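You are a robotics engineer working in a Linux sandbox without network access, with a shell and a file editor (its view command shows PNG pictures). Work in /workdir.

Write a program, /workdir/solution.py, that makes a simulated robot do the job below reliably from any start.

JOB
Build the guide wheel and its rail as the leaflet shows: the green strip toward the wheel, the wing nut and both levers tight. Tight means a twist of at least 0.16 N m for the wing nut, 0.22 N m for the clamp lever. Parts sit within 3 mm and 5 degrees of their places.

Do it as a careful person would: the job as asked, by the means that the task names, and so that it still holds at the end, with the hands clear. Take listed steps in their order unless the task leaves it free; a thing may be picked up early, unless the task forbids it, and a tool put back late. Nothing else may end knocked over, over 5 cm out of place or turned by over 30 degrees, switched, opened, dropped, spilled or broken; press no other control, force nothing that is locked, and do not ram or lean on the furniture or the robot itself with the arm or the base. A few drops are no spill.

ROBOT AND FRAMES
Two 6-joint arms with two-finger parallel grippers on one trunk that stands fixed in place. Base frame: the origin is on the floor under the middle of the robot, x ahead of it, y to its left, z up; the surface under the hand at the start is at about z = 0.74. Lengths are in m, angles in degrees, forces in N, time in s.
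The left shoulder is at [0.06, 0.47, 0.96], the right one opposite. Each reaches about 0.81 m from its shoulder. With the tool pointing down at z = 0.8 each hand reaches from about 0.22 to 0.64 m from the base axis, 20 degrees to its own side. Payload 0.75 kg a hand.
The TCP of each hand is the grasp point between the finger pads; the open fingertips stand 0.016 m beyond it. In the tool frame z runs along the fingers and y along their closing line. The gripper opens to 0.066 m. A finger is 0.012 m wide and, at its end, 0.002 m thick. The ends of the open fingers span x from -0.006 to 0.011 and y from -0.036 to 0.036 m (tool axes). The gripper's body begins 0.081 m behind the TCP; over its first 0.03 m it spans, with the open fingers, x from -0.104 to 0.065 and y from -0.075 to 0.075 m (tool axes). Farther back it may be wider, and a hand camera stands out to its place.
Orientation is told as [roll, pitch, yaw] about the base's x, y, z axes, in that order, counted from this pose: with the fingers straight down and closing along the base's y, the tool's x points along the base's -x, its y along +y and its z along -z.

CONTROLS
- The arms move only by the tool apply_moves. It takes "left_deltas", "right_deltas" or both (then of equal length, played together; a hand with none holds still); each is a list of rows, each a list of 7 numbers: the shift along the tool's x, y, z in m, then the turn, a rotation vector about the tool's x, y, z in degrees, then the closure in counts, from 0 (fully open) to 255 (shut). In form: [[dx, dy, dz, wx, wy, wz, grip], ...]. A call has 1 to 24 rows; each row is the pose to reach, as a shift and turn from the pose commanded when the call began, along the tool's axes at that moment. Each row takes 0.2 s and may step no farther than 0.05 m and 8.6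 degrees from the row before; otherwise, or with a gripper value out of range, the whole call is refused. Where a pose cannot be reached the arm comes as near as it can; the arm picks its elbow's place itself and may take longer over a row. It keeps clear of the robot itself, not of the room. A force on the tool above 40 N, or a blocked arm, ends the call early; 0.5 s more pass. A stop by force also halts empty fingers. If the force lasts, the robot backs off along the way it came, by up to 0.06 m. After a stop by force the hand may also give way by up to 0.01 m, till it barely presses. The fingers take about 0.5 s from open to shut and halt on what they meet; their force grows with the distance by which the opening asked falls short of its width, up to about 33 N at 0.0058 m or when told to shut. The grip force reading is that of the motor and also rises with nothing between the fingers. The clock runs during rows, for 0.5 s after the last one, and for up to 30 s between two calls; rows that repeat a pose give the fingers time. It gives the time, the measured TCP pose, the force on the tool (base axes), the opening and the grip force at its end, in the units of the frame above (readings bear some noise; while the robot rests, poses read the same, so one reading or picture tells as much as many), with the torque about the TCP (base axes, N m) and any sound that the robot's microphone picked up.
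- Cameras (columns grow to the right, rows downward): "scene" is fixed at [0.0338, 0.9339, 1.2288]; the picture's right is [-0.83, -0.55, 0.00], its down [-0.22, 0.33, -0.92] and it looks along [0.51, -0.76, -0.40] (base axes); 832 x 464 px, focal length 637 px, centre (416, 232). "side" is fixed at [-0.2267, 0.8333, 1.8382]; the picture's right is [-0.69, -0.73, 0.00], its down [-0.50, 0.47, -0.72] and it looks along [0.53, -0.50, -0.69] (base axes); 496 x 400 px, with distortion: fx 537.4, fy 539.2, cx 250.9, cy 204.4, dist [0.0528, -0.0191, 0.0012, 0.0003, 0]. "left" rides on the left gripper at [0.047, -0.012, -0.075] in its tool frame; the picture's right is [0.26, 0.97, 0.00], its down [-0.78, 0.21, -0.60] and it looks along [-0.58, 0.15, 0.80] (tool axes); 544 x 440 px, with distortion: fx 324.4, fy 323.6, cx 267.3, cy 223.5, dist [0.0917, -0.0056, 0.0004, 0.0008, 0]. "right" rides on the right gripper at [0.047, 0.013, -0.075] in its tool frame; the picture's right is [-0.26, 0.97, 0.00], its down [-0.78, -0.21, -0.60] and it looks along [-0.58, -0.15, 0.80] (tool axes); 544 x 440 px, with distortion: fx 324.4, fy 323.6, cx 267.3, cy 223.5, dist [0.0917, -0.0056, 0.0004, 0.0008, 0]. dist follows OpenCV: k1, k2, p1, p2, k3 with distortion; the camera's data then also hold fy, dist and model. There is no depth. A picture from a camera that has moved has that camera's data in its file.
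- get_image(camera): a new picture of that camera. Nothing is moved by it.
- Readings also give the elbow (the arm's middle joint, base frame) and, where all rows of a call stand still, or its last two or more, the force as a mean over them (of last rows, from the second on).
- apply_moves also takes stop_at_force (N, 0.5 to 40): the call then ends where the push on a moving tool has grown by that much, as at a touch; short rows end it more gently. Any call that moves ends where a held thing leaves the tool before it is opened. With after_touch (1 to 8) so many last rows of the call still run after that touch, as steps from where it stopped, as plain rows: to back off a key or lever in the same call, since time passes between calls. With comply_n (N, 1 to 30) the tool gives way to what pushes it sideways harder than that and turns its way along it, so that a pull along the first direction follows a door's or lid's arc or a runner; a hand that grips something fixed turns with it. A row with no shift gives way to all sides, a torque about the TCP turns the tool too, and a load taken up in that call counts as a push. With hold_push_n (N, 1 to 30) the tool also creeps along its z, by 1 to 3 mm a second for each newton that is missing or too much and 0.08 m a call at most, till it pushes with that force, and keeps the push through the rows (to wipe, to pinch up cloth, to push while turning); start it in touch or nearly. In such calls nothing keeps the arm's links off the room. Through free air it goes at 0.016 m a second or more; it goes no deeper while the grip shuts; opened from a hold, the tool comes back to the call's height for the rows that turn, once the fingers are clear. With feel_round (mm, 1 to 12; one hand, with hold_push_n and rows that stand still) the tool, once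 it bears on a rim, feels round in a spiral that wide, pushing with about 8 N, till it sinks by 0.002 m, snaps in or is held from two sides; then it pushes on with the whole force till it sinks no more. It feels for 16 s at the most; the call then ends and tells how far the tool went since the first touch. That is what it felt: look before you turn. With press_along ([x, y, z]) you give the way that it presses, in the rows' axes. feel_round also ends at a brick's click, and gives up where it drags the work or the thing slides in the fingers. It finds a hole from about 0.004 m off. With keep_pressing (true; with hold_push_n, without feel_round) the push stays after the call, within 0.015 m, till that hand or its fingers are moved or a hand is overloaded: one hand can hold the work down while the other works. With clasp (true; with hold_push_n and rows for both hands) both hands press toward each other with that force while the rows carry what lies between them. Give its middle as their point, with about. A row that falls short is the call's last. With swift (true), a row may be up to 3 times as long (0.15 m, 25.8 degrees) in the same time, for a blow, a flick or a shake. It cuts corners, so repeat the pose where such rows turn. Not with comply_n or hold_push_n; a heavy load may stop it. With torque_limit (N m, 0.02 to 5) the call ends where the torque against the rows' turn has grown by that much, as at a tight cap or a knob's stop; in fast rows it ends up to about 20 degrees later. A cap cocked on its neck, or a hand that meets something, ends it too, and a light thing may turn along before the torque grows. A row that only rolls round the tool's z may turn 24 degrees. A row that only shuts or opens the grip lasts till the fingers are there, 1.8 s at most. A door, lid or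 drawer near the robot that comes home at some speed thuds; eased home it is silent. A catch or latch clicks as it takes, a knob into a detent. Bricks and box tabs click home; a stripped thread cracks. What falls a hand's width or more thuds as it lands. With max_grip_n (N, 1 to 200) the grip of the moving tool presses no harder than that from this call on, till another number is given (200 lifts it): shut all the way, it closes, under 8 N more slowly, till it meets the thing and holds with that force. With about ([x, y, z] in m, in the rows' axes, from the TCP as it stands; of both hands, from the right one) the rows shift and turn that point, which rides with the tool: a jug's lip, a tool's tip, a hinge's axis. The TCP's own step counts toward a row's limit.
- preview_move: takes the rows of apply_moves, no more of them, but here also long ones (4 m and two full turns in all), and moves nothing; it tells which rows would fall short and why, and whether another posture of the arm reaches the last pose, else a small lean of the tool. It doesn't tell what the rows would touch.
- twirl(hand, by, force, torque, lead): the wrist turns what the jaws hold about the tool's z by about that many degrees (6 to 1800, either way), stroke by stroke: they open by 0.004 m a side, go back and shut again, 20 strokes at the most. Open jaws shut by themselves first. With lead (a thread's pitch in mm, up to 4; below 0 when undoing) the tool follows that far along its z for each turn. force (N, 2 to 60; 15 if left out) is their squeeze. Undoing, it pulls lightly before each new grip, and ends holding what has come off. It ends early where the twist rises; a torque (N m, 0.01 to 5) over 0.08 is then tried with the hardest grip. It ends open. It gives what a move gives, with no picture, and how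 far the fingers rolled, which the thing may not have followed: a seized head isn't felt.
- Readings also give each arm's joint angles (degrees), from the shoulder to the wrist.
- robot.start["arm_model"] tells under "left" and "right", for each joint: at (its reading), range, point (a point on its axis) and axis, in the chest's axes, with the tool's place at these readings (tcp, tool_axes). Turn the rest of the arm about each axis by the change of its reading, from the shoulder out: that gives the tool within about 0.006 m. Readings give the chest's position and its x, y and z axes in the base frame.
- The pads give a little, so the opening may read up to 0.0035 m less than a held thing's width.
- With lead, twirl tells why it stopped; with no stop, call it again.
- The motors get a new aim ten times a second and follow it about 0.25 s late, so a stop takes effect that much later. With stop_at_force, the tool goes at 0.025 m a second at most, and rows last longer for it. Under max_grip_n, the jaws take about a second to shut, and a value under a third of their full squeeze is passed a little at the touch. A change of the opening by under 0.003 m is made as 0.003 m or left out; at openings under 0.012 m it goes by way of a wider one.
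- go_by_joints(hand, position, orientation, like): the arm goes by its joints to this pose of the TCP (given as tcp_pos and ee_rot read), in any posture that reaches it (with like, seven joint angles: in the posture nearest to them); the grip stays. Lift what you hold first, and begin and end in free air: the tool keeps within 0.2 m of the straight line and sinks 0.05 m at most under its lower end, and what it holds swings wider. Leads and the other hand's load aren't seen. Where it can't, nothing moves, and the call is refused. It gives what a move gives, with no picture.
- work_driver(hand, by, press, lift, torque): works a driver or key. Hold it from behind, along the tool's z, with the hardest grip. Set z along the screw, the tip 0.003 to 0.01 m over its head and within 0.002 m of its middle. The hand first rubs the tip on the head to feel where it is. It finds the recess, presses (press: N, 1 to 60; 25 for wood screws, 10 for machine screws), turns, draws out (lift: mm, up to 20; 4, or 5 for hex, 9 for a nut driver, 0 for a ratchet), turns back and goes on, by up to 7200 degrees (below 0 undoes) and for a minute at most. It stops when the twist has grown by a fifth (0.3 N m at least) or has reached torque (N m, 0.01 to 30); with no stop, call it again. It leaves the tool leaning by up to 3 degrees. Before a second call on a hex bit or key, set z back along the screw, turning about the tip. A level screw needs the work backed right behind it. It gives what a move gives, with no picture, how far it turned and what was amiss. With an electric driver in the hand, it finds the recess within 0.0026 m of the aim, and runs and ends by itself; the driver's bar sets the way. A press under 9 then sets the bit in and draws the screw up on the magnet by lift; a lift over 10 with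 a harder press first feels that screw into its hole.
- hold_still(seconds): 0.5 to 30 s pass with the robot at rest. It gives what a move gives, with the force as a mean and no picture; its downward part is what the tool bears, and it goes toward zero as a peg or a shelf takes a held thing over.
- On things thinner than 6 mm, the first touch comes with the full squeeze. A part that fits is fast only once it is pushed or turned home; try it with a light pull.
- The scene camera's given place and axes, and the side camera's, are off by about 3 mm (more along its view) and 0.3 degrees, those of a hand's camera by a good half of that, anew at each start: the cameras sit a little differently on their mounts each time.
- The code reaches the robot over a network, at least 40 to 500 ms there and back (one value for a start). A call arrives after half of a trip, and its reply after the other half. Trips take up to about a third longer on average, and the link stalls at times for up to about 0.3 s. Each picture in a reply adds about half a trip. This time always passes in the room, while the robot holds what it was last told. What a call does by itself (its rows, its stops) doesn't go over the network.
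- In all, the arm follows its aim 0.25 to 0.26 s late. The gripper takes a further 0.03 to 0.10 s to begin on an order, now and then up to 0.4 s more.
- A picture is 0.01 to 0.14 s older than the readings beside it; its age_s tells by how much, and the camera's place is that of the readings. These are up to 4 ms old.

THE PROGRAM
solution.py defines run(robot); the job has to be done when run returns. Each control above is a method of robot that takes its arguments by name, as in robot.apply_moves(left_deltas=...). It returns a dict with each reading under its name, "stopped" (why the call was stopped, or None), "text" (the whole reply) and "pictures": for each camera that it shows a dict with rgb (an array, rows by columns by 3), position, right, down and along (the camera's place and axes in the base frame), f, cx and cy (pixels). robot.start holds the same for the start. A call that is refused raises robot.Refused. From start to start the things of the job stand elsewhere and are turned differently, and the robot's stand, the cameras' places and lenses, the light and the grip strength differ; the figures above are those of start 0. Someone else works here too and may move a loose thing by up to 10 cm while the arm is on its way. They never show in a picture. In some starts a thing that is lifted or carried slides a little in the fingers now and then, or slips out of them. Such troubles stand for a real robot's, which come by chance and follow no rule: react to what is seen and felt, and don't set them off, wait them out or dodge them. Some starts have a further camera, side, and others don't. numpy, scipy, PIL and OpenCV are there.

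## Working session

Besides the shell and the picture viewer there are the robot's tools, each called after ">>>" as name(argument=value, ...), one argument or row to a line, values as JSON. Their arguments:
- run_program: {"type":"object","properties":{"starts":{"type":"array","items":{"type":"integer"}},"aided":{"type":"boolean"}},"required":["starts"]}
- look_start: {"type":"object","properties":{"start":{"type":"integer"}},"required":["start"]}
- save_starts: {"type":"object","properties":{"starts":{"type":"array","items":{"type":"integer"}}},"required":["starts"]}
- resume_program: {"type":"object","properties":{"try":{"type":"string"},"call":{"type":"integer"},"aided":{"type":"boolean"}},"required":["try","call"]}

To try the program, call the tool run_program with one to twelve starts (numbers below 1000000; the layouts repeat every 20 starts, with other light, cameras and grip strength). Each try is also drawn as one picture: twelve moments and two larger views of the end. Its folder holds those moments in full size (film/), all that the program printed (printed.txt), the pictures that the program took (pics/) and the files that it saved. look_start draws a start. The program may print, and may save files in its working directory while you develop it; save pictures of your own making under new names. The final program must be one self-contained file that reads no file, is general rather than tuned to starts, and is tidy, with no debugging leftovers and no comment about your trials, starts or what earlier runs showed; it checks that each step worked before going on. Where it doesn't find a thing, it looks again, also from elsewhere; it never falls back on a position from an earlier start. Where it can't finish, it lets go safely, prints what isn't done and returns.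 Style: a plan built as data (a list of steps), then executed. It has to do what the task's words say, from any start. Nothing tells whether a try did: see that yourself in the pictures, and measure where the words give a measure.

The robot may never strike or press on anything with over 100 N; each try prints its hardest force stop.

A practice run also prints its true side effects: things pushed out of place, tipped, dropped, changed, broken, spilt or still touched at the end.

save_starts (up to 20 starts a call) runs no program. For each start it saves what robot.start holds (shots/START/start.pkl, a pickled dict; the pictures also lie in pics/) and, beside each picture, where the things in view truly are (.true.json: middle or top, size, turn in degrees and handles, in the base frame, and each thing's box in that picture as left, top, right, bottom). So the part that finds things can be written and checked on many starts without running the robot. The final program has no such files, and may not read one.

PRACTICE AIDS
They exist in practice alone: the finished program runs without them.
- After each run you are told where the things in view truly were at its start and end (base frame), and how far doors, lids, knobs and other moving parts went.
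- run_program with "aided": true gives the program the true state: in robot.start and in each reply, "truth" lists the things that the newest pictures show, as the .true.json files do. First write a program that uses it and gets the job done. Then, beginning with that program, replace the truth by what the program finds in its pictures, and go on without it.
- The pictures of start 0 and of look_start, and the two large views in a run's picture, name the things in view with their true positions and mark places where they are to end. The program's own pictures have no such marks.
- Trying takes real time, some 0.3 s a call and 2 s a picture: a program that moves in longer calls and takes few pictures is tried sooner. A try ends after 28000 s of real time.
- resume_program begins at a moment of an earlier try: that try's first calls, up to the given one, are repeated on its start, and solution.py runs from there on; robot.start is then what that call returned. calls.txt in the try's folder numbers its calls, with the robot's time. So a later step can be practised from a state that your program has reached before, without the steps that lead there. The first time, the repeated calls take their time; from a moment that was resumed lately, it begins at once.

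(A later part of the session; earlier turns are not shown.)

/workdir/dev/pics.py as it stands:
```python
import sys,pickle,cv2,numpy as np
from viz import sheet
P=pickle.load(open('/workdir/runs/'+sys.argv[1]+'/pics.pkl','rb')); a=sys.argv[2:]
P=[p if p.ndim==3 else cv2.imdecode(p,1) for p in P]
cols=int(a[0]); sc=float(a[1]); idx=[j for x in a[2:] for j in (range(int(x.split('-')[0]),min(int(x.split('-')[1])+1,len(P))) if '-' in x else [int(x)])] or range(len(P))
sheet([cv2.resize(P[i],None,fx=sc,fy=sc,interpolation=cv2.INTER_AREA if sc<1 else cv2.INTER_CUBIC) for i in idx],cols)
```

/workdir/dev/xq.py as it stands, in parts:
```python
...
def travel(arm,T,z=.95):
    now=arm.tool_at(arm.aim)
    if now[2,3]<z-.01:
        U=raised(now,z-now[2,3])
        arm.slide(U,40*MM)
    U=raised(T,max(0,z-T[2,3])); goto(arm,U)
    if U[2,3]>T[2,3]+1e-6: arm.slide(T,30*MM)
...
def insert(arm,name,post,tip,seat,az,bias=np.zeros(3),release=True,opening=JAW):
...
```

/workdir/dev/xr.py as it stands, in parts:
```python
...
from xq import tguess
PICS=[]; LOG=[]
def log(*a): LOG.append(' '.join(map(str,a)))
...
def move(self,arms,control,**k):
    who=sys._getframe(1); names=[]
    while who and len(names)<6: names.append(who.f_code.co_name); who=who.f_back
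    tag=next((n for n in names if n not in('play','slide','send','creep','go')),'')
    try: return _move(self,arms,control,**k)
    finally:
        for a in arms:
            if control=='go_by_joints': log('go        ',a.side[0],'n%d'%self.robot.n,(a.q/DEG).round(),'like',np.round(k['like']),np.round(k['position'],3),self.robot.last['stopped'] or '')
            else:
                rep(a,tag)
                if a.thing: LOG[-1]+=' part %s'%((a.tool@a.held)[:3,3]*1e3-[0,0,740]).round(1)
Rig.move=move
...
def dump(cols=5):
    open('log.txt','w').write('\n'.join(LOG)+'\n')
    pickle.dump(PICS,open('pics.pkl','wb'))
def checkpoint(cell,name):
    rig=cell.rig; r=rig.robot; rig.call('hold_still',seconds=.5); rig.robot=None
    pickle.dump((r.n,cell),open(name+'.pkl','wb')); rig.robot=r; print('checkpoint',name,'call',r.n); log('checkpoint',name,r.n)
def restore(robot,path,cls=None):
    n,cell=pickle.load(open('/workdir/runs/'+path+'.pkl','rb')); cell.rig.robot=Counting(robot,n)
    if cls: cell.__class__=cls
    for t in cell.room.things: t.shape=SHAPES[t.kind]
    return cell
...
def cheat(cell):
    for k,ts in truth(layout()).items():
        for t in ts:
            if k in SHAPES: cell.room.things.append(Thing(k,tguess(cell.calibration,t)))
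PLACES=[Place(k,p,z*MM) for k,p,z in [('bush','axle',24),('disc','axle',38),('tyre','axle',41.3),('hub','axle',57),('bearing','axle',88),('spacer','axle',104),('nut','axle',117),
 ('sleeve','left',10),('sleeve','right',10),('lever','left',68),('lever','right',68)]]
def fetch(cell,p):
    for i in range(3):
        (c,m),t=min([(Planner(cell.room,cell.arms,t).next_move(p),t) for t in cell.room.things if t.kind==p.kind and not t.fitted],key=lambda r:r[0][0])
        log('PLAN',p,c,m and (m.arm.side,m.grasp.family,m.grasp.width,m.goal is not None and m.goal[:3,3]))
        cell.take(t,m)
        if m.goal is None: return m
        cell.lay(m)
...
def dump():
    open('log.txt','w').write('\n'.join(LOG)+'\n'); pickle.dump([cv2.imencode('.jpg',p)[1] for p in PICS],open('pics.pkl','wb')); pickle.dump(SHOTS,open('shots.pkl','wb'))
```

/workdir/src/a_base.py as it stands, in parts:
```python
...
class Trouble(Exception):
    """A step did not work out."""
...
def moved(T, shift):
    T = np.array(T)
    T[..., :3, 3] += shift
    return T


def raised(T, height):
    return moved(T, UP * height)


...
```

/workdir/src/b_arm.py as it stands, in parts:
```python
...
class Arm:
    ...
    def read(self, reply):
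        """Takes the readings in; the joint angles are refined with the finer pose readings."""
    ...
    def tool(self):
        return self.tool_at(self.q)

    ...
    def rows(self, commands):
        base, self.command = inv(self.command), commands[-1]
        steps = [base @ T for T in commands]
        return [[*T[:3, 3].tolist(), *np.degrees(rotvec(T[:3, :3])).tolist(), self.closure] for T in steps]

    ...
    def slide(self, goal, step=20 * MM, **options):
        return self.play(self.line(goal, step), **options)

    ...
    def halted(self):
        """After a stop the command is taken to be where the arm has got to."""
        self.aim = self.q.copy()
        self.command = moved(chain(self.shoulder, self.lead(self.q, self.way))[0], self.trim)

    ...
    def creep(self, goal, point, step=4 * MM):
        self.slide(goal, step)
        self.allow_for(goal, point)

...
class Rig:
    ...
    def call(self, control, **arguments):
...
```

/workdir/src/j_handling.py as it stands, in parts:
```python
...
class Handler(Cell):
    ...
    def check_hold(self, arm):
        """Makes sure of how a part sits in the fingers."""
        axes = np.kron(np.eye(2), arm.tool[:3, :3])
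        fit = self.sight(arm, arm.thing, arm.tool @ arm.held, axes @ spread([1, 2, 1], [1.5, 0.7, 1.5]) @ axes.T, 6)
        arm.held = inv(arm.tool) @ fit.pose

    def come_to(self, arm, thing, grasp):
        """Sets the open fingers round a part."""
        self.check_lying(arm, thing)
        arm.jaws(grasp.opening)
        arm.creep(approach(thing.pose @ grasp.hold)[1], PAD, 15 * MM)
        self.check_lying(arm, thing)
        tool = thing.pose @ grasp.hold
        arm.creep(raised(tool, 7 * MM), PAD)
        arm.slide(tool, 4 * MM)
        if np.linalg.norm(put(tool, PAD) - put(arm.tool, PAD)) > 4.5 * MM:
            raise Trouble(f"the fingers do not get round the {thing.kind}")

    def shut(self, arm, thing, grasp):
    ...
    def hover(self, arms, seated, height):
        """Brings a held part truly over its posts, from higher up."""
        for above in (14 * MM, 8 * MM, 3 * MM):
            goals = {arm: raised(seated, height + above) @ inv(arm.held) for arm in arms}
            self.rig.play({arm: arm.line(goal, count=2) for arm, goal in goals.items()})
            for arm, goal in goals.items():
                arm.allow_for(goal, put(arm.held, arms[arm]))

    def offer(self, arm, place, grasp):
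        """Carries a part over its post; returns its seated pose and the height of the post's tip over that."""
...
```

View /workdir/start0/pics/000_scene.png

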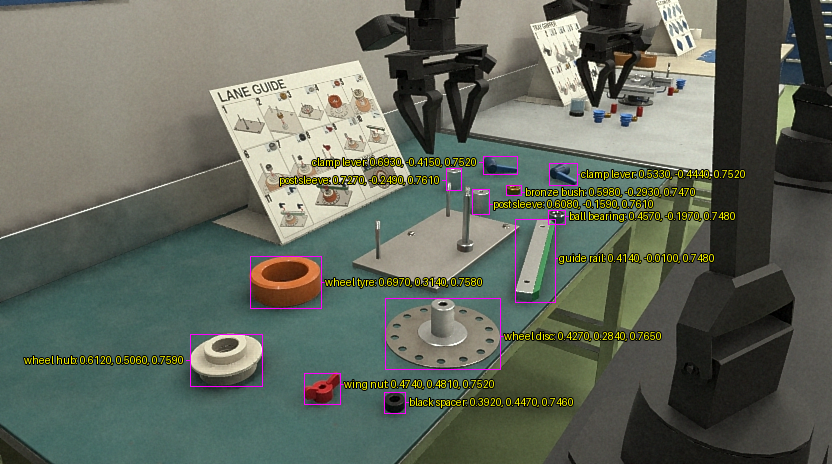

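```bash
cd /workdir; grep -l feel_round runs/*/solution.py; ls runs; cat runs/016_start6/solution.py; cat runs/015_start6/solution.py; cat runs/022_start0/solution.py; cat runs/023_start0/solution.py; cat dev/viz.py dev/harness.py
```

```text
002_start0
003_start0
004_start0
005_start0
006_start0
007_start0
007_start8
008_start0
008_start14
008_start8
009_start0
010_start0
011_start0
012_start0
012_start3
012_start6
013_start6
014_start6
015_start6
016_start6
017_start6
018_start0
018_start6
018_start8
019_start8
020_start8
021_start8
022_start0
023_start0
024_start8
import sys; sys.path.insert(0,'/workdir/dev')
from xq import *
def run(robot):
    rig,th=restore(robot,'015_start6/nut_turned'); cal=th['cal']; axle=cal.plate[:3,3]; L,Rr=rig.arms['left'],rig.arms['right']
    try:
        arm=L; az=bearing_of(arm,axle); N=arm.tool@arm.held; N=pose([*axle[:2],N[2,3]],rz(yaw_of(N)))
        arm.slide(arm.tool,4*MM); arm.jaws(JAW); arm.slide(back(arm.tool,.04))
        R=leaning(az,20*DEG)
        def fork(z,roll): return pose([*axle[:2],z+.006],R)@pose([0,0,-.016],rz(roll))
        goto(arm,back(fork(N[2,3],0),.03))
        def look():
            nonlocal N
            sh=snap(arm); f=max((Fit(sh,SHAPES['nut'],N@pose(R=rz(a*DEG)),spread([.3,.3,20],[1,1,1.5]),8) for a in range(-80,81,40)),key=lambda f:f.support)
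            PICS.append(draw(sh,[(SHAPES['nut'],f.pose)],1)); N=pose([*axle[:2],f.pose[2,3]],rz(yaw_of(f.pose)))
            print('   nut %.2f'%f.score,((f.pose[:3,3]-axle)*1e3).round(1),'yaw rel %.0f'%(wrap(yaw_of(N)-az,np.pi)/DEG))
        look(); arm.slide(fork(N[2,3],0),5*MM); arm.settle(fork(N[2,3],0)); rep(arm,'fork',fork(N[2,3],0))
        def tz(): return arm.torque@arm.tool[:3,2]
        for k in range(18):
            w=wrap(az-yaw_of(N),np.pi)  # roll at which the wings lie along tool x
            w=wrap(w+70*DEG,np.pi)-70*DEG
            arm.roll(w-arm.aim[5]); arm.jaws(.033); o=[]; stop=None
            if k<11: stop=arm.roll(230*DEG if w<-65*DEG else 165*DEG-w,torque_limit=.15); o.append(tz())
            else:
                for i in range(int((165*DEG-w)/(10*DEG))):
                    arm.roll(10*DEG,5*DEG); o.append(tz())
                    if abs(o[-1])>.25: stop='mine'; break
            print(k,'from %.0f to %.0f'%(w/DEG,arm.q[5]/DEG),np.round(o,2),stop); rep(arm,'end',fork(N[2,3],arm.q[5]))
            if stop: checkpoint(rig,'tight',cal=cal)
            arm.roll(-10*DEG); arm.jaws(JAW); arm.roll(-arm.aim[5]); z=N[2,3]; look()
            if stop: break
            arm.nudge([UP*max(-.001,min(0,fork(N[2,3],0)[2,3]-arm.tool[2,3]))])
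            if k==10: checkpoint(rig,'k10',cal=cal,N=N)
    finally: dump(6)
import sys; sys.path.insert(0,'/workdir/dev')
from xq import *
def run(robot):
    rig,th=restore(robot,'014_start6/spacer'); cal=th['cal']; tr=truth(6); axle=cal.plate[:3,3]; L,Rr=rig.arms['left'],rig.arms['right']
    try:
        arm=L; T=tguess(cal,tr['nut'][0]); R=leaning(yaw_of(T),20*DEG)
        pick(arm,'nut',T,R,UP*.015); pt=arm.held[:3,3]; az=bearing_of(arm,axle)
        g=lambda a,z:placed(arm,axle+UP*z,az+a*DEG)
        travel(arm,g(0,.15),.92); recheck(arm,'nut'); pt=arm.held[:3,3]
        arm.slide(g(45,.14)); arm.slide(g(45,.136),4*MM); arm.settle(g(45,.13),point=pt); rep(arm,'above',g(45,.13)); checkpoint(rig,'nut_above',cal=cal)
        part=lambda:print('     part',((put(arm.tool,pt)-axle)*1e3).round(1))
        for z in (.130,.126,.123,.120): arm.slide(g(45,z),2*MM); rep(arm,'z',g(45,z)); part()
        recheck(arm,'nut')
        for a in (30,15,0,-15,-30,-45): turn(arm,lambda a,z:g(a,.120),a+15,a); rep(arm,'a%d'%a,g(a,.12)); part(); print(rig.robot.last['text'][-200:] if a==-45 else '',end='')
        recheck(arm,'nut'); checkpoint(rig,'nut_turned',cal=cal)
        for z in (.126,.130,.134,.14): arm.slide(g(-45,z),2*MM); rep(arm,'up',g(-45,z)); part()
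        recheck(arm,'nut')
    finally: dump(3)
import sys; sys.path.insert(0,'/workdir/dev')
from xr import *
def run(robot):
    try:
        cell=restore(robot,'018_start0/sleeves',RailFitter); rail=[t for t in cell.room.things if t.kind=='rail'][0]; rail.pose=rail.pose@pose(R=rz(np.pi))
        cell.stage_rail(rail); checkpoint(cell,'staged')
        g,roll,seated=cell.lift_rail(rail); print('roll',roll/DEG); cell.keep=(g,roll,seated); checkpoint(cell,'over')
        print(cell.seat_rail(rail,g,roll,seated)); checkpoint(cell,'in')
        for a in g: cell.check_hold(a)
    except Trouble as e: print(e,*LOG[-3:],sep='\n')
    finally: dump()
import sys; sys.path.insert(0,'/workdir/dev')
from xr import *
def run(robot):
    try:
        cell=restore(robot,'022_start0/over',RailFitter); g,roll,seated=cell.keep; cal=cell.calibration; ims=[]
        for a in g:
            sh=cell.look(a); others=[(SHAPES['rail'],a.tool@a.held)]+cell.room.parts(a.thing)
            for cov in (cal.doubt(a,a.q),cal.doubt(a,a.q)+spread(.3,1)):
                f=Fit(sh,PLATE,cal.plate,cov,5,others); P=POSTS[a.side]
                print(a.side,'%.2f/%d'%(f.score,f.count),(put(f.pose,P)-put(cal.plate,P))*1e3,np.sqrt(np.diag(cov))[3:]*1e3)
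            ims.append(draw(sh,[(PLATE,cal.plate),(SHAPES['sleeve'],pose(cell.room.over(a.side,.01))),([Prism(circle(4.1),52,81,{'sides rim':RED})],pose(cell.room.over(a.side,0))),(SHAPES['rail'],a.tool@a.held)],2))
        sheet(ims,2)
    except Trouble as e: print(e,*LOG[-3:],sep='\n')
    finally: dump()
from harness import *
from c_vision import *
import glob,os,json
from cam import load,save
def draw(shot,items,s=2,sigma=1):
    im=cv2.resize(shot.rgb,None,fx=s,fy=s,interpolation=cv2.INTER_CUBIC)
    for shape,T in items:
        P,D,K=outline(shape,T,shot.camera[:3,3]); seen,sl,off,w=match(shot,P,D,K,sigma)
        for p,ww in zip(shot.project(P[seen]),w): cv2.circle(im,tuple(((p+.5)*s*16-8).astype(int)),16,(0,255,255) if ww>.3 else (255,0,255),-1,cv2.LINE_AA,4)
    return im
def sheet(ims,cols,name='/workdir/out/a.png'):
    ims=list(ims)
    while len(ims)%cols: ims.append(ims[0]*0)
    save(name,np.vstack([np.hstack(ims[k:k+cols]) for k in range(0,len(ims),cols)]))
def picfiles(run): return [f for f in sorted(glob.glob(f'/workdir/runs/{run}/pics/*.png'),key=lambda x:int(os.path.basename(x).split('_')[0])) if not os.path.basename(f).startswith('000_')]
class Fake:
    Refused=Exception
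    def __init__(s,start): s.start=start
import sys,pickle,time
sys.path.insert(0,'/workdir/src'); sys.path.insert(0,'/workdir/dev')
import numpy as np
np.set_printoptions(precision=2,suppress=True,linewidth=200)
```

```bash
cd /workdir; cat > solution.py <<'E'
import sys; sys.path.insert(0,'/workdir/dev')
from xr import *
def run(robot):
    try:
        cell=restore(robot,'018_start0/cal',RailFitter); cell.room.things.clear(); cheat(cell); rng=np.random.default_rng(0)
        p=PLACES[8]; m=fetch(cell,p); a=m.arm; checkpoint(cell,'held')
        seated,tip=cell.offer(a,p,m.grasp); cell.keep=(m,p,seated,tip); checkpoint(cell,'over')
        for k in range(6):
            off=rz(k*60*DEG)@[2.2*MM,0,0]; s=moved(seated,off)
            cell.travel(a,raised(s,tip+HOVER)@inv(a.held)); cell.check_hold(a); cell.hover({a:np.zeros(3)},s,tip)
            a.slide(raised(s,tip-2*MM)@inv(a.held),3*MM); o=lambda:((a.tool@a.held)[:3,3]-raised(seated,tip)[:3,3])*1e3
            b=o(); t0=cell.rig.robot.last['clock']
            r=cell.rig.call('apply_moves',**{a.side+'_deltas':a.rows([a.command]*3)},hold_push_n=4,feel_round=4,press_along=(a.command[:3,:3].T@-UP).tolist())
            a.halted(); print(k,b.round(1),o().round(1),'%.0fs'%(r['clock']-t0),r['stopped'],[l for l in r['text'].split('\n') if not l.startswith(('left_','right_','clock','chest'))][:3])
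            a.slide(raised(a.tool,tip+HOVER-((a.tool@a.held)[2,3]-seated[2,3])),6*MM)
    except Trouble as e: print(e,*LOG[-3:],sep='\n')
    finally: dump()
E
```

```text
(no output)
```

>>> resume_program(
  try="018_start0",
  call=53,
)

```text
start 0: the program ran to its end; ended at 96 s after 9 calls; force stops 0; side effects: none; picture: runs/025_start0/film.png
truly, at the start (base frame, m): bronze bush middle [0.598, -0.293, 0.747], turned 45.0 degrees; wheel disc middle [0.427, 0.284, 0.765], turned -8.0 degrees; wheel tyre middle [0.697, 0.314, 0.758], turned 126.0 degrees; wheel hub middle [0.612, 0.506, 0.759], turned -145.0 degrees; ball bearing middle [0.457, -0.197, 0.748], turned 131.0 degrees; black spacer middle [0.392, 0.447, 0.746], turned 92.0 degrees; guide rail middle [0.414, -0.01, 0.748], turned -72.0 degrees; post sleeve middle [0.727, -0.249, 0.761], turned 106.0 degrees; post sleeve middle [0.608, -0.159, 0.761], turned -164.0 degrees; wing nut middle [0.474, 0.481, 0.752], turned 76.0 degrees; clamp lever middle [0.533, -0.444, 0.752], turned 165.0 degrees; clamp lever middle [0.693, -0.415, 0.752], turned -139.0 degrees
truly, at the end (base frame, m): bronze bush middle [0.598, -0.293, 0.747], turned 45.0 degrees; wheel disc middle [0.427, 0.284, 0.765], turned -8.0 degrees; wheel tyre middle [0.697, 0.314, 0.758], turned 126.0 degrees; wheel hub middle [0.612, 0.506, 0.759], turned -145.0 degrees; ball bearing middle [0.457, -0.197, 0.748], turned 131.0 degrees; black spacer middle [0.392, 0.447, 0.746], turned 92.0 degrees; guide rail middle [0.414, -0.01, 0.748], turned -72.0 degrees; post sleeve middle [0.727, -0.249, 0.761], turned 106.0 degrees; post sleeve middle [0.608, -0.159, 0.761], turned -164.0 degrees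; wing nut middle [0.474, 0.481, 0.752], turned 76.0 degrees; clamp lever middle [0.533, -0.444, 0.752], turned 165.0 degrees; clamp lever middle [0.693, -0.415, 0.752], turned -139.0 degrees; leaflet middle [0.916, -0.014, 0.873], turned -90.0 degrees
the fingers do not get round the sleeve
   see 1 check_lying sleeve 0.76/79 [ 0.1 -0.  -0.1] [ 0.1 -0.6  0.1] sd [0.55 0.16 0.18] at [ 608.  -150.4  741.5]
come_to    r n61 t94 tcp [ 608.3 -149.5  784.3] err [1.9 1.1 1.2] [ 0.  -0.1  0. ] F [-5.9, -2.8, 4.9] T [-0.14, 0.2, -0.21] w 0.059 
come_to    r n62 t96 tcp [ 608.9 -149.2  781.1] err [2.6 1.4 5. ] [ 0.3 -0.5  0.1] F [2.1, 2.4, 3.7] T [-0.13, 0.17, -0.22] w 0.059
```

```bash
cd /workdir; cat runs/025_start0/log.txt; grep -n "PLAN" -A12 runs/018_start0/log.txt | head -80; python3 dev/pics.py 025_start0 2 1
```

```text
PLAN Place(kind='sleeve', post='right', seat=0.01) 1.2128900658420805 ('right', (28, 40, 0, None), 0.03270000000000001, False)
go         r n54 [ 36.  39.  -5. -42.  29.  61.] like [ 36.  37.   0.  85. -42.  29.  60.] [ 0.58 -0.18  0.85] 
   see 0 check_lying sleeve 0.86/59 [ 0.  -0.1  0.2] [0.1 0.4 0.1] sd [0.79 0.22 0.47] at [ 607.9 -149.8  741.4]
jaws       r n57 t89 tcp [ 568.2 -157.3  835.3] err [ 0.3 -2.2 -0.5] [-0.2  0.2  0. ] F [7.4, 5.6, -6.6] T [0.01, -0.09, 0.08] w 0.059 
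come_to    r n58 t91 tcp [ 606.7 -149.6  788.6] err [ 0.4  0.4 -1.3] [-0.3  0.1 -0.1] F [-10.4, -6.6, 5.0] T [-0.2, 0.04, -0.07] w 0.059 
   see 1 check_lying sleeve 0.76/79 [ 0.1 -0.  -0.1] [ 0.1 -0.6  0.1] sd [0.55 0.16 0.18] at [ 608.  -150.4  741.5]
come_to    r n61 t94 tcp [ 608.3 -149.5  784.3] err [1.9 1.1 1.2] [ 0.  -0.1  0. ] F [-5.9, -2.8, 4.9] T [-0.14, 0.2, -0.21] w 0.059 
come_to    r n62 t96 tcp [ 608.9 -149.2  781.1] err [2.6 1.4 5. ] [ 0.3 -0.5  0.1] F [2.1, 2.4, 3.7] T [-0.13, 0.17, -0.22] w 0.059 
24:PLAN Place(kind='sleeve', post='left', seat=0.01) 3.537887150389716 ('right', (28, 20, 0, None), 0.03270000000000001, array([ 0.4 , -0.13,  0.74]))
25-go         r n54 [ 31.  49. -33.  -7.  58.  25.] 
26-   see 0 check_lying sleeve 0.84/57 [ 0.  -0.1 -0.5] [ 0.2  0.1 -0. ] sd [0.52 0.23 0.58] at [ 607.9 -150.1  741.3]
27-jaws       r n57 t93 tcp [ 589.9 -154.1  846.8] err [ 1.7 -1.5  0.5] [ 0.  -0.3 -0.1] F [-13.6, -8.2, 2.2] T [-0.12, 0.1, 0.01] w 0.059 
28-come_to    r n58 t95 tcp [ 608.  -149.5  789.6] err [-0.7  0.5 -0.4] [-0.1  0.1  0.1] F [-16.8, -10.0, 3.3] T [-0.19, 0.2, -0.04] w 0.059 
29-   see 1 check_lying sleeve 0.68/74 [ 0.1 -0.1 -0.3] [0.1 0.1 0. ] sd [0.42 0.19 0.27] at [ 608.  -150.   741.3]
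30-come_to    r n61 t98 tcp [ 608.2 -149.2  781.2] err [-0.5  0.7 -1.8] [-0.   0.2  0.3] F [-2.5, -1.0, 3.8] T [-0.06, 0.25, -0.04] w 0.059 
31-come_to    r n62 t99 tcp [ 608.3 -149.4  776.8] err [-0.4  0.5  0.8] [0.  0.3 0.3] F [-2.8, -1.3, 3.3] T [-0.06, 0.27, -0.05] w 0.059 
32-jaws       r n63 t101 tcp [ 608.9 -149.6  776.4] err [0.2 0.3 0.4] [-0.1 -0.1  0.1] F [10.2, 5.5, 4.6] T [0.01, 0.33, -0.05] w 0.0316 
33-take       r n64 t103 tcp [ 608.4 -149.8  805.5] err [-0.5 -0.1 -0.9] [-0.2  0.4 -0. ] F [2.4, 0.5, -8.1] T [0.04, -0.29, 0.04] w 0.0316  part [ 607.2 -149.9   30.5]
34-   see 2 check_hold sleeve 0.73/59 [-0.1 -0.2  0. ] [0.6 0.3 0.7] sd [0.85 0.27 0.39] at [ 607.9 -149.6  771.1]
35-go         r n67 [ 38.  22.  14.  20.  32. -46.] 
36-go         r n68 [ 38.  28.  14.  21.  32. -47.] 
--
46:PLAN Place(kind='sleeve', post='left', seat=0.01) 0.7685674609326201 ('left', (28, 35, 0, None), 0.03270000000000001, False)
47-go         r n80 [  2. -21.  33.   4.  80.  -2.] 
48-go         l n81 [-33.  14.   3.  -1.  52.  -2.] 
49-go         l n82 [-61.  49. -28.  -3.  31.   3.] 
50-   see 5 check_lying sleeve 0.82/58 [ 0.  -0.   0.4] [-0.9  2.4 -2.4] sd [0.45 0.61 0.51] at [ 403.4 -131.9  739. ]
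51-jaws       l n85 t136 tcp [ 385.9 -105.4  839.5] err [-2.1 -2.5  0.3] [-0.1  0.2 -0.6] F [-2.9, 3.8, 3.2] T [0.34, 0.12, -0.03] w 0.059 
52-come_to    l n86 t138 tcp [ 401.  -129.2  788. ] err [-1.8  1.9  0.4] [ 0.  -0.  -0.2] F [-10.5, 18.7, 3.3] T [-0.33, -0.12, 0.04] w 0.059 
53-   see 6 check_lying sleeve 0.72/76 [ 0.1 -0.1  0.4] [ 0.3 -0.6 -0.2] sd [0.37 0.47 0.22] at [ 403.7 -132.6  738.8]
54-come_to    l n89 t141 tcp [ 404.9 -132.1  780.1] err [ 1.7 -0.3 -0.3] [-0.  -0.1  0. ] F [-10.0, 19.0, 4.0] T [0.04, 0.12, 0.02] w 0.059 
55-come_to    l n90 t143 tcp [ 404.4 -132.4  774.2] err [ 1.2 -0.7  0.8] [-0.  -0.2  0.1] F [-7.8, 14.0, 6.0] T [0.27, 0.24, 0.03] w 0.059 
56-jaws       l n91 t144 tcp [ 404.4 -132.7  773.5] err [ 1.3 -1.   0.1] [ 0.  -0.3  0.3] F [-10.9, 19.8, 4.8] T [-0.15, 0.01, 0.01] w 0.0316 
57-take       l n92 t146 tcp [ 404.1 -136.   807.3] err [-0.3 -3.3  3.8] [-0.5  0.1 -0.3] F [8.2, -14.6, -7.9] T [-0.32, -0.12, -0.03] w 0.0316  part [ 404.  -135.8   32.6]
58-   see 7 check_hold sleeve 0.72/66 [0.2 0.1 0. ] [0.1 0.1 0.2] sd [0.59 0.87 0.26] at [ 404.1 -135.7  772.8]
--
86:PLAN Place(kind='sleeve', post='right', seat=0.01) 1.30531354827176 ('right', (28, 40, 0, None), 0.03270000000000001, False)
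87-go         l n124 [-20.  10.   9.  12.  52. -25.] 
88-go         l n125 [ -6. -21.  33.   0.  74.  -7.] 
89-go         r n126 [10. 14.  5.  1. 53. -1.] 
90-go         r n127 [ 18.  49. -25.  -0.  28.  -0.] 
91-   see 10 check_lying sleeve 0.83/58 [ 0.1 -0.   0. ] [-0.3  0.   0.2] sd [0.81 0.27 0.5 ] at [ 728.2 -238.   741.5]
92-jaws       r n130 t198 tcp [ 690.9 -249.5  836.4] err [0.8 0.3 0.6] [-0.1 -0.1 -0. ] F [-11.1, -4.0, 4.2] T [0.03, 0.26, -0.05] w 0.0585 
93-come_to    r n131 t200 tcp [ 724.  -238.   789.6] err [-2.6  0.5 -0.4] [ 0.   0.1 -0.2] F [-21.0, -5.1, 3.5] T [-0.03, -0.3, 0.02] w 0.0585 
94-   see 11 check_lying sleeve 0.66/77 [ 0.  -0.   0.4] [ 0.4  0.  -0.4] sd [0.6  0.21 0.21] at [ 728.5 -237.9  741.1]
95-come_to    r n134 t203 tcp [ 727.8 -238.2  783. ] err [0.8 0.3 0.4] [-0.   0.1 -0.1] F [-20.0, -5.6, 4.3] T [-0.1, 0.08, 0.04] w 0.0585 
96-come_to    r n135 t204 tcp [ 728.1 -239.1  775.2] err [ 1.1 -0.6 -0.5] [-0.1  0.2 -0. ] F [-20.9, -5.1, 5.7] T [-0.15, 0.24, 0.02] w 0.0585 
97-jaws       r n136 t207 tcp [ 729.5 -238.5  776. ] err [ 2.5 -0.   0.4] [ 0.2 -0.3  0.1] F [-3.9, -0.5, 3.1] T [-0.2, 0.31, 0.0] w 0.0321 
98-take       r n137 t208 tcp [ 730.7 -238.2  806.2] err [1.2 0.3 0.1] [ 0.1 -0.2 -0.1] F [6.8, 2.9, -8.4] T [0.0, -0.18, 0.0] w 0.0321  part [ 730.  -238.3   31.2]
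```

View /workdir/out/a.png

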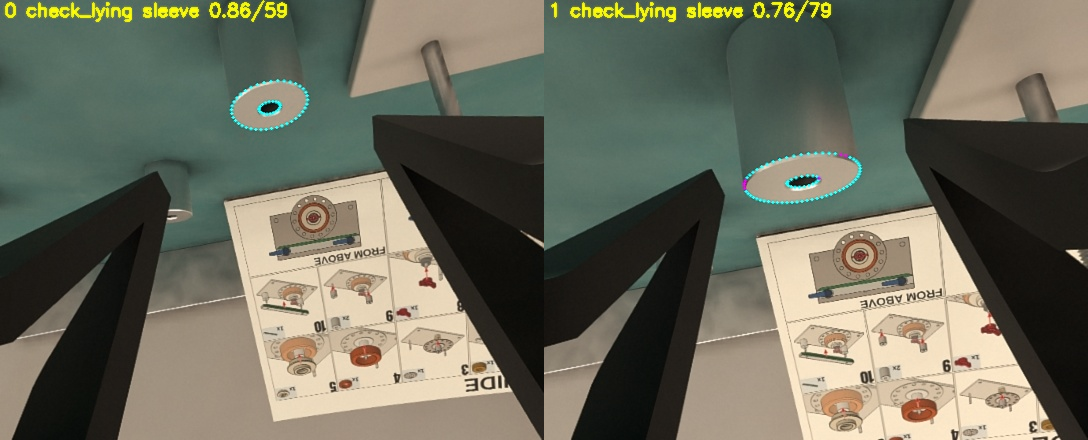

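```bash
cd /workdir; python3 - <<'E'
import re
s=open('dev/xr.py').read()
s=s.replace("""                if a.thing: LOG[-1]+=""","""                if JOINTS[0]: LOG[-1]+=' dq %s way %s trim %s'%((a.q-a.aim)/DEG,''.join('+' if w>0 else '-' for w in a.way),(a.trim*1e3).round(1))
                if a.thing: LOG[-1]+=""")
s=s.replace("PICS=[]; LOG=[]","PICS=[]; LOG=[]; JOINTS=[0]")
open('dev/xr.py','w').write(s)
s=open('src/j_handling.py').read()
s=s.replace("""        arm.slide(tool, 4 * MM)
        if np.linalg.norm(put(tool, PAD) - put(arm.tool, PAD)) > 4.5 * MM:
            raise Trouble(f"the fingers do not get round the {thing.kind}")
""","""        for _ in range(4):
            arm.creep(tool, PAD)
            if np.linalg.norm(put(tool, PAD) - put(arm.tool, PAD)) < 2.5 * MM:
                return
        raise Trouble(f"the fingers do not get round the {thing.kind}")
""")
open('src/j_handling.py','w').write(s)
s=open('solution.py').read()
s=s.replace("    try:\n","    JOINTS[0]=1\n    try:\n",1)
open('solution.py','w').write(s)
E
```

```text
(no output)
```

>>> resume_program(
  try="018_start0",
  call=53,
)

```text
start 0: the program ran to its end; ended at 258 s after 78 calls; force stops 0; side effects: gw sleeve1 is still touched; picture: runs/026_start0/film.png
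truly, at the start (base frame, m): bronze bush middle [0.598, -0.293, 0.747], turned 45.0 degrees; wheel disc middle [0.427, 0.284, 0.765], turned -8.0 degrees; wheel tyre middle [0.697, 0.314, 0.758], turned 126.0 degrees; wheel hub middle [0.612, 0.506, 0.759], turned -145.0 degrees; ball bearing middle [0.457, -0.197, 0.748], turned 131.0 degrees; black spacer middle [0.392, 0.447, 0.746], turned 92.0 degrees; guide rail middle [0.414, -0.01, 0.748], turned -72.0 degrees; post sleeve middle [0.727, -0.249, 0.761], turned 106.0 degrees; post sleeve middle [0.608, -0.159, 0.761], turned -164.0 degrees; wing nut middle [0.474, 0.481, 0.752], turned 76.0 degrees; clamp lever middle [0.533, -0.444, 0.752], turned 165.0 degrees; clamp lever middle [0.693, -0.415, 0.752], turned -139.0 degrees
truly, at the end (base frame, m): bronze bush middle [0.598, -0.293, 0.747], turned 45.0 degrees; wheel disc middle [0.427, 0.284, 0.765], turned -8.0 degrees; wheel tyre middle [0.697, 0.314, 0.758], turned 126.0 degrees; wheel hub middle [0.612, 0.506, 0.759], turned -145.0 degrees; ball bearing middle [0.457, -0.197, 0.748], turned 131.0 degrees; black spacer middle [0.392, 0.447, 0.746], turned 92.0 degrees; guide rail middle [0.414, -0.01, 0.748], turned -72.0 degrees; post sleeve middle [0.727, -0.249, 0.761], turned 106.0 degrees; post sleeve middle [0.636, -0.074, 0.872], turned -137.0 degrees; wing nut middle [0.474, 0.481, 0.752], turned 76.0 degrees; clamp lever middle [0.533, -0.444, 0.752], turned 165.0 degrees; clamp lever middle [0.693, -0.415, 0.752], turned -139.0 degrees; leaflet middle [0.916, -0.014, 0.873], turned -90.0 degrees
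checkpoint held call 69
checkpoint over call 77
0 [4.8 0.6 2.5] [ 7.2  1.  -0.5] 18s None ["right joints allow a turn about the tool's z of: [170.0, -180.0]", 'the right tool went since the first touch: [0.0005, -0.001, -0.0003]']
1 [ 0.9  1.2 -1.7] [  2.2   1.3 -71.6] 7s stopped in row 3 (right hand): it sank and bears again, or is held from two sides; the commanded pose is now the measured one ["right joints allow a turn about the tool's z of: [160.0, -180.0]", 'the right tool went since the first touch: [0.0001, -0.0004, -0.055]', 'stopped in row 3 (right hand): it sank and bears again, or is held from two sides; the commanded pose is now the measured one']
2 [-1.6  2.6 -0.6] [ 0.2  2.4 -0.6] 18s None ["right joints allow a turn about the tool's z of: [170.0, -180.0]", 'the right tool went since the first touch: [0.0006, -0.001, -0.0001]']
3 [-2.3  1.4 -0.8] [  3.4   1.3 -71.3] 12s stopped in row 3 (right hand): it sank and bears again, or is held from two sides; the commanded pose is now the measured one ["right joints allow a turn about the tool's z of: [160.0, -180.0]", 'the right tool went since the first touch: [0.0026, -0.0022, -0.0707]', 'stopped in row 3 (right hand): it sank and bears again, or is held from two sides; the commanded pose is now the measured one']
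4 [-0.9 -2.5 -0.6] [  3.2   1.2 -29.5] 9s stopped in row 3 (right hand): it sank and bears again, or is held from two sides; the commanded pose is now the measured one ["right joints allow a turn about the tool's z of: [160.0, -180.0]", 'the right tool went since the first touch: [0.0024, 0.0017, -0.0289]', 'stopped in row 3 (right hand): it sank and bears again, or is held from two sides; the commanded pose is now the measured one']
5 [ 2.3 -4.5 -0.8] [  3.7   1.1 -71.7] 10s stopped in row 3 (right hand): it sank and bears again, or is held from two sides; the commanded pose is now the measured one ["right joints allow a turn about the tool's z of: [160.0, -180.0]", 'the right tool went since the first touch: [-0.0015, 0.0036, -0.0708]', 'stopped in row 3 (right hand): it sank and bears again, or is held from two sides; the commanded pose is now the measured one']
```

```bash
cd /workdir; cut -c1-260 runs/026_start0/log.txt | sed 's/T \[[^]]*\]//' | head -70
```

```text
PLAN Place(kind='sleeve', post='right', seat=0.01) 1.2128900658420805 ('right', (28, 40, 0, None), 0.03270000000000001, False)
go         r n54 [ 35.  39.  -5. -41.  29.  60.] like [ 36.  37.   0.  85. -42.  29.  60.] [ 0.58 -0.18  0.85] 
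   see 0 check_lying sleeve 0.85/59 [ 0.1 -0.   0.1] [0.2 0.1 0. ] sd [0.8  0.22 0.48] at [ 607.9 -150.1  741.3]
jaws       r n57 t89 tcp [ 568.5 -156.8  835.9] err [ 0.5 -1.7  0.1] [ 0.   0.1 -0. ] F [7.6, 4.4, -6.0]  w 0.059  dq [-0.21 -0.11  0.16  0.19 -0.14 -0.28] way --+--- trim [0. 0. 0.]
come_to    r n58 t91 tcp [ 605.7 -150.2  789.2] err [-0.6  0.1 -0.7] [-0.2 -0.   0.1] F [-11.1, -7.6, 4.8]  w 0.059  dq [ 0.06  0.01  0.12 -0.23 -0.03  0.09] way -+-+-- trim [0. 0. 0.]
   see 1 check_lying sleeve 0.76/78 [ 0.1 -0.  -0.4] [-0.  -0.1 -0.3] sd [0.55 0.17 0.18] at [ 607.9 -150.2  741. ]
come_to    r n61 t94 tcp [ 607.5 -149.6  782. ] err [ 1.2  0.9 -0.6] [-0.   0.   0.1] F [-11.0, -7.1, 5.1]  w 0.059  dq [-0.01  0.33 -0.57  0.41  0.17 -0.53] way ++---+ trim [ 0.5 -0.1  0.5]
come_to    r n62 t96 tcp [ 608.3 -149.6  779. ] err [2.  0.9 3.5] [ 0.1 -0.3  0. ] F [-3.3, -1.7, 4.4]  w 0.059  dq [-0.05 -0.11 -0.42  0.34  0.14 -0.45] way ++---+ trim [-0.4 -0.7  0.8]
come_to    r n63 t97 tcp [ 603.6 -152.   771.9] err [-2.7 -1.6 -3.7] [0.1 0.2 0.2] F [2.0, 2.2, 2.1]  w 0.059  dq [-0.05 -0.13  1.05 -0.87 -0.78  0.93] way +++--+ trim [-1.8 -1.3 -1.6]
come_to    r n64 t98 tcp [ 605.5 -151.   775.3] err [-0.8 -0.6 -0.3] [-0.   0.3 -0. ] F [-10.2, -7.1, 3.7]  w 0.059  dq [-0.04 -0.09  0.11  0.62  0.12 -0.58] way ++-++- trim [ 0.1 -0.2  0.9]
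jaws       r n65 t100 tcp [ 606.  -151.2  775.6] err [-0.4 -0.8  0. ] [-0.2  0.2 -0.1] F [-6.6, -4.2, 3.8]  w 0.0316  dq [-0.02 -0.06  0.02  0.34  0.24 -0.36] way ++-++- trim [0.7 0.2 1.2]
take       r n66 t101 tcp [ 606.7 -150.6  805.3] err [ 0.7  0.6 -0.3] [ 0.  -0.1  0.2] F [13.9, 9.2, -9.9]  w 0.0316  dq [-0.03  0.14 -0.17  0.01 -0.18 -0.16] way +-+++- trim [0.7 0.2 1.2] part [ 608.8 -150.3   30.8]
   see 2 check_hold sleeve 0.58/70 [0.1 0.2 0. ] [0.1 0.2 0.5] sd [1.16 0.31 0.26] at [ 608.9 -150.1  771.3]
checkpoint held 69
go         r n70 [ 34.  46. -42.  -3.  40.   3.] like [34. 44.  0. 46. -3. 41.  4.] [ 0.65 -0.08  1.  ] 
go         r n71 [ 34.  54. -43.  -3.  41.   4.] like [34. 53.  0. 46. -3. 41.  4.] [ 0.64 -0.09  0.89] 
   see 3 check_hold sleeve 0.49/69 [-0.1  0.1  0. ] [-0.3 -0.3 -1.3] sd [1.18 0.63 0.28] at [634.7 -63.6 848.5]
hover      r n74 t111 tcp [631.7 -67.5 873.2] err [ 0.5 -0.3  2.3] [ 0.2 -0.3 -0. ] F [2.5, 1.9, 3.6]  w 0.0313  dq [-0.06 -0.31  0.31  0.05 -0.35 -0.03] way +++--+ trim [0. 0. 0.] part [634.  -65.9  98.6]
hover      r n75 t112 tcp [631.4 -67.5 866.5] err [ 0.1 -0.3  1.6] [ 0.3 -0.3  0. ] F [2.7, 0.6, 3.3]  w 0.0313  dq [-0.06 -0.37  0.58  0.1  -0.59 -0.07] way +++--+ trim [-0.5  0.1 -1.6] part [633.6 -65.9  91.9]
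hover      r n76 t114 tcp [631.2 -67.1 860.4] err [-0.   0.1  0.5] [ 0.2 -0.2  0.1] F [2.5, 0.7, 3.4]  w 0.0313  dq [-0.04 -0.23  0.49  0.18 -0.58 -0.21] way +++--+ trim [-0.7  0.2 -2.7] part [633.4 -65.6  85.8]
checkpoint over 77
go         r n78 [ 34.  54. -44.  -3.  41.   4.] like [34. 51.  0. 46. -3. 41.  3.] [ 0.65 -0.08  0.92] 
   see 4 check_hold sleeve 0.52/69 [-0.1 -0.1 -0. ] [ 0.2 -0.2  1.5] sd [1.19 0.61 0.28] at [635.6 -65.1 846. ]
hover      r n81 t120 tcp [631.6 -67.1 869.8] err [-1.8  0.  -1.1] [ 0.1  0.3 -0.1] F [-14.3, -8.7, 0.6]  w 0.0313  dq [ 0.06 -0.25  0.63  0.12 -0.21  0.25] way -+++-+ trim [0. 0. 0.] part [633.6 -65.7  95.2]
hover      r n82 t121 tcp [632.3 -68.7 862. ] err [-1.  -1.5 -2.9] [-0.5  0.5 -0. ] F [-16.7, -11.8, 1.9]  w 0.0313  dq [-0.02  0.19 -0.11 -0.09  0.67 -0.03] way -++--+ trim [ 1.3 -0.1  0.8] part [634.2 -67.6  87.4]
hover      r n83 t122 tcp [635. -67. 861.] err [1.6 0.1 1.1] [-0.4  0.2 -0.1] F [-7.8, -6.0, 1.9]  w 0.0313  dq [-0.03  0.64 -1.63 -0.04  1.38 -0.15] way -++--+ trim [2.3 1.2 2.8] part [637.  -65.9  86.4]
run        r n84 t124 tcp [635.8 -66.6 859.5] err [2.5 0.6 4.5] [-0.  -0.2 -0.1] F [3.8, 0.9, 3.6]  w 0.0313  dq [-0.04  0.32 -1.43 -0.09  0.97 -0.01] way -++--+ trim [1.2 1.3 2.1] part [638.1 -65.2  84.8]
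run        r n86 t143 tcp [632.8 -63.8 867.2] err [ -4.7   2.8 -11.7] [-0.6  1.5  0.6] F [1.6, 0.9, -8.6]  w 0.0313  dq [ 0.28  1.11 -0.61  0.93  1.02 -0.79] way ---++- trim [1.2 1.3 2.1] part [634.9 -62.4  92.5]
go         r n87 [ 34.  54. -43.  -3.  41.   4.] like [34. 51.  0. 46. -3. 41.  4.] [ 0.65 -0.08  0.92] 
   see 5 check_hold sleeve 0.49/70 [-0.7  1.6  0. ] [ 0.2 -0.5  0.7] sd [1.13 0.57 0.27] at [634.2 -62.7 846.5]
hover      r n90 t148 tcp [632.3 -66.2 870.7] err [ 0.9 -0.3 -0.2] [-0.1  0.   0.1] F [23.4, 15.3, -5.1]  w 0.0313  dq [-0.08  0.2  -0.38  0.17  0.22 -0.37] way +-+--+ trim [0. 0. 0.] part [635.3 -64.2  96.1]
hover      r n91 t149 tcp [633.  -65.6 868.1] err [1.5 0.3 3.3] [ 0.2 -0.4  0. ] F [3.1, 0.4, 4.3]  w 0.0313  dq [-0.05 -0.07 -0.33  0.01 -0.03 -0.13] way +++--+ trim [-0.6  0.2  0.1] part [636.2 -63.4  93.6]
hover      r n92 t150 tcp [631.7 -66.  860.1] err [ 0.2 -0.1  0.3] [ 0.3 -0.4  0.1] F [2.8, 0.8, 2.7]  w 0.0313  dq [-0.05 -0.25  0.65  0.03 -0.88 -0.11] way +++--+ trim [-1.9 -0.1 -2.2] part [634.9 -63.8  85.6]
run        r n93 t152 tcp [631.  -66.8 855.1] err [-0.4 -0.9  0.3] [ 0.2 -0.3  0.1] F [2.5, 1.5, 4.3]  w 0.0313  dq [-0.06 -0.45  0.98 -0.07 -0.88  0.03] way +++--+ trim [-2.2 -0.1 -2.4] part [634.2 -64.6  80.6]
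run        r n95 t163 tcp [632.6 -64.3 885.5] err [0.4 2.6 6.7] [ 0.4 -0.2  0.2] F [2.1, 2.9, -8.2]  w 0.0313  dq [ 0.09 -0.14 -0.89  0.51  0.63 -0.42] way +--++- trim [-2.2 -0.1 -2.4] part [636.1 -61.6 111.1]
go         r n96 [ 34.  52. -39.  -4.  37.   5.] like [34. 51.  0. 51. -5. 37.  5.] [ 0.64 -0.09  0.89] 
   see 6 check_hold sleeve 0.32/73 [ 0.   0.7 -0. ] [ 0.1  0.2 -1.6] sd [1.1  0.67 0.25] at [633.5 -64.  845.6]
hover      r n99 t167 tcp [629.9 -66.5 873.3] err [ 1.8 -0.6  2.4] [-0.   0.   0.2] F [1.8, 0.7, 3.2]  w 0.0313  dq [-0.19  0.13 -0.73  0.56  0.56 -0.8 ] way +++--+ trim [0. 0. 0.] part [634.  -64.5  98.7]
hover      r n100 t168 tcp [628.5 -66.8 865.3] err [ 0.4 -0.9  0.5] [ 0.3 -0.2  0.2] F [2.4, 1.3, 3.1]  w 0.0313  dq [-0.16 -0.29  0.63  0.35 -0.74 -0.43] way +++--+ trim [-1.2  0.4 -1.7] part [632.8 -64.6  90.8]
hover      r n101 t170 tcp [627.8 -65.4 860.1] err [-0.2  0.5  0.3] [ 0.3 -0.2  0.2] F [3.3, 2.8, 3.7]  w 0.0313  dq [-0.02 -0.19  0.47  0.22 -0.64 -0.23] way +++--+ trim [-1.6  0.9 -2. ] part [632.1 -63.2  85.6]
run        r n102 t171 tcp [627.4 -65.5 856.2] err [-0.7  0.4  1.3] [ 0.4 -0.4  0.3] F [2.9, 2.1, 4.7]  w 0.0313  dq [-0.02 -0.49  0.97  0.27 -1.09 -0.36] way +++--+ trim [-1.5  0.4 -2.2] part [631.8 -63.2  81.7]
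run        r n104 t190 tcp [625.3 -68.7 867.3] err [ -3.2  -2.8 -11.4] [-0.9  1.3  0.3] F [2.5, 2.4, -7.2]  w 0.0313  dq [-0.12  0.51  0.5   0.78  0.52 -1.02] way +--++- trim [-1.5  0.4 -2.2] part [629.5 -66.7  92.8]
go         r n105 [ 34.  51. -37.  -6.  36.   6.] like [35. 49.  0. 52. -6. 35.  6.] [ 0.64 -0.08  0.91] 
   see 7 check_hold sleeve 0.34/75 [-0.6  0.8  0. ] [0.6 0.3 1.1] sd [1.21 0.7  0.27] at [632.5 -65.9 845.6]
hover      r n108 t195 tcp [625.8 -68.9 872.3] err [-0.3 -0.7  1.3] [-0.1  0.2 -0.2] F [19.7, 13.0, -4.5]  w 0.0313  dq [ 0.02 -0.17 -0.02 -0.2   0.4   0.34] way +-+--+ trim [0. 0. 0.] part [630.7 -66.6  97.6]
hover      r n109 t196 tcp [624.4 -67.8 864.1] err [-1.7  0.4 -0.9] [-0.2  0.1  0.1] F [-6.8, -4.1, 2.2]  w 0.0313  dq [ 0.14 -0.12  0.31 -0.18  0.07  0.15] way +++--+ trim [ 0.3  0.6 -0.9] part [629.3 -65.5  89.4]
hover      r n110 t198 tcp [624.6 -67.7 856.2] err [-1.5  0.4 -3.8] [-0.4  0.5  0.1] F [-15.3, -9.1, 2.8]  w 0.0313  dq [ 0.13  0.37 -0.27  0.03  0.58 -0.07] way +++--+ trim [ 1.6  0.4 -0.3] part [629.3 -65.6  81.5]
run        r n111 t199 tcp [626.2 -66.6 856.3] err [0.1 1.5 1.3] [-0.3  0.2  0.2] F [-15.1, -8.9, 3.8]  w 0.0313  dq [ 0.1   0.28 -0.96  0.32  0.99 -0.47] way +++--+ trim [2.8 0.2 2.4] part [631.  -64.4  81.5]
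run        r n113 t214 tcp [630.7 -66.4 886.3] err [-0.4  1.1  7.4] [ 0.3 -0.4  0.2] F [2.1, 2.2, -8.2]  w 0.0313  dq [ 0.05 -0.72  0.18  0.29 -0.02 -0.38] way +--++- trim [2.8 0.2 2.4] part [636.5 -63.1 111.8]
go         r n114 [ 34.  50. -35.  -6.  33.   6.] like [34. 50.  0. 54. -6. 33.  7.] [ 0.64 -0.09  0.89] 
   see 8 check_hold sleeve 0.38/76 [-0.1 -0.1  0. ] [ 0.4  0.  -0.2] sd [1.13 0.69 0.22] at [634.3 -67.4 847.9]
hover      r n117 t219 tcp [627.9 -69.9 873.1] err [0.9 0.3 2. ] [ 0.  -0.4  0.2] F [2.9, 0.9, 3.8]  w 0.0313  dq [-0.04 -0.09 -0.05 -0.01 -0.24 -0.3 ] way +++--+ trim [0. 0. 0.] part [633.4 -67.4  98.3]
hover      r n118 t220 tcp [627.  -70.5 864.3] err [ 0.  -0.3 -0.8] [ 0.1 -0.4  0.1] F [-3.5, -2.4, 2.3]  w 0.0313  dq [-0.02 -0.14  0.59 -0.23 -0.8   0.05] way +++--+ trim [-0.8 -0.2 -1.4] part [632.5 -67.9  89.6]
hover      r n119 t221 tcp [626.4 -70.9 858.7] err [-0.6 -0.7 -1.4] [-0.2 -0.   0.1] F [-4.8, -4.2, 2.3]  w 0.0313  dq [-0.01 -0.08  0.43 -0.15 -0.28 -0.03] way +++--+ trim [-1.  -0.1 -0.9] part [631.7 -68.5  83.9]
run        r n120 t223 tcp [627.  -70.7 856.4] err [ 0.1 -0.6  1.3] [-0.  -0.2  0.1] F [-8.7, -7.1, 3.1]  w 0.0313  dq [-0.04 -0.25  0.29 -0.08 -0.19 -0.08] way +++--+ trim [-0.6  0.5  0.1] part [632.4 -68.3  81.7]
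run        r n122 t235 tcp [631.2 -66.9 889.8] err [ 1.   1.  10.9] [ 0.5 -1.1  0.1] F [11.9, 7.9, -6.9]  w 0.0313  dq [ 0.06 -0.99  0.35 -0.47 -0.58  0.21] way +--++- trim [-0.6  0.5  0.1] part [638.2 -63.3 115.4]
go         r n123 [ 34.  50. -35.  -5.  33.   6.] like [34. 50.  0. 54. -5. 33.  6.] [ 0.64 -0.09  0.89] 
   see 9 check_hold sleeve 0.43/74 [ 0.8 -1.1  0. ] [ 0.5  0.3 -0. ] sd [0.99 0.64 0.2 ] at [634.5 -65.9 846. ]
hover      r n126 t239 tcp [628.  -69.6 873.5] err [-1.5  0.3  2.3] [ 0.3 -0.3  0.2] F [-17.3, -11.4, -0.2]  w 0.0313  dq [ 0.05 -0.67  1.01  0.11 -0.74 -0.11] way -+-++- trim [0. 0. 0.] part [633.1 -67.2  98.6]
hover      r n127 t241 tcp [629.8 -72.3 862.9] err [ 0.3 -2.4 -2.3] [0.  0.1 0. ] F [-8.3, -5.3, 2.0]  w 0.0313  dq [-0.23 -0.1   0.62  0.27 -0.47 -0.33] way -++--+ trim [ 0.9 -0.4 -1.6] part [634.6 -70.1  88. ]
hover      r n128 t242 tcp [629.5 -72.7 856.2] err [-0.  -2.8 -3.9] [-0.3  0.4 -0.1] F [-16.1, -10.5, 2.7]  w 0.0313  dq [-0.22  0.13  0.3   0.27  0.05 -0.3 ] way -++--+ trim [ 0.8  1.3 -0. ] part [634.1 -70.6  81.3]
run        r n129 t243 tcp [630.9 -72.4 856.4] err [ 1.4 -2.5  1.2] [-0.1  0.3 -0.3] F [-15.2, -10.6, 2.6]  w 0.0313  dq [-0.24 -0.03 -0.34  0.23  0.66 -0.18] way -++--+ trim [1.  3.4 2.7] part [635.6 -70.3  81.5]
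run        r n131 t258 tcp [631.9 -66.1 885.9] err [0.6 1.2 6.9] [ 0.1 -0.2  0. ] F [1.7, 1.7, -9.0]  w 0.0313  dq [ 0.07 -0.24 -0.81  0.09  0.88 -0.15] way ---++- trim [1.  3.4 2.7] part [637.7 -63.5 111.2]
```

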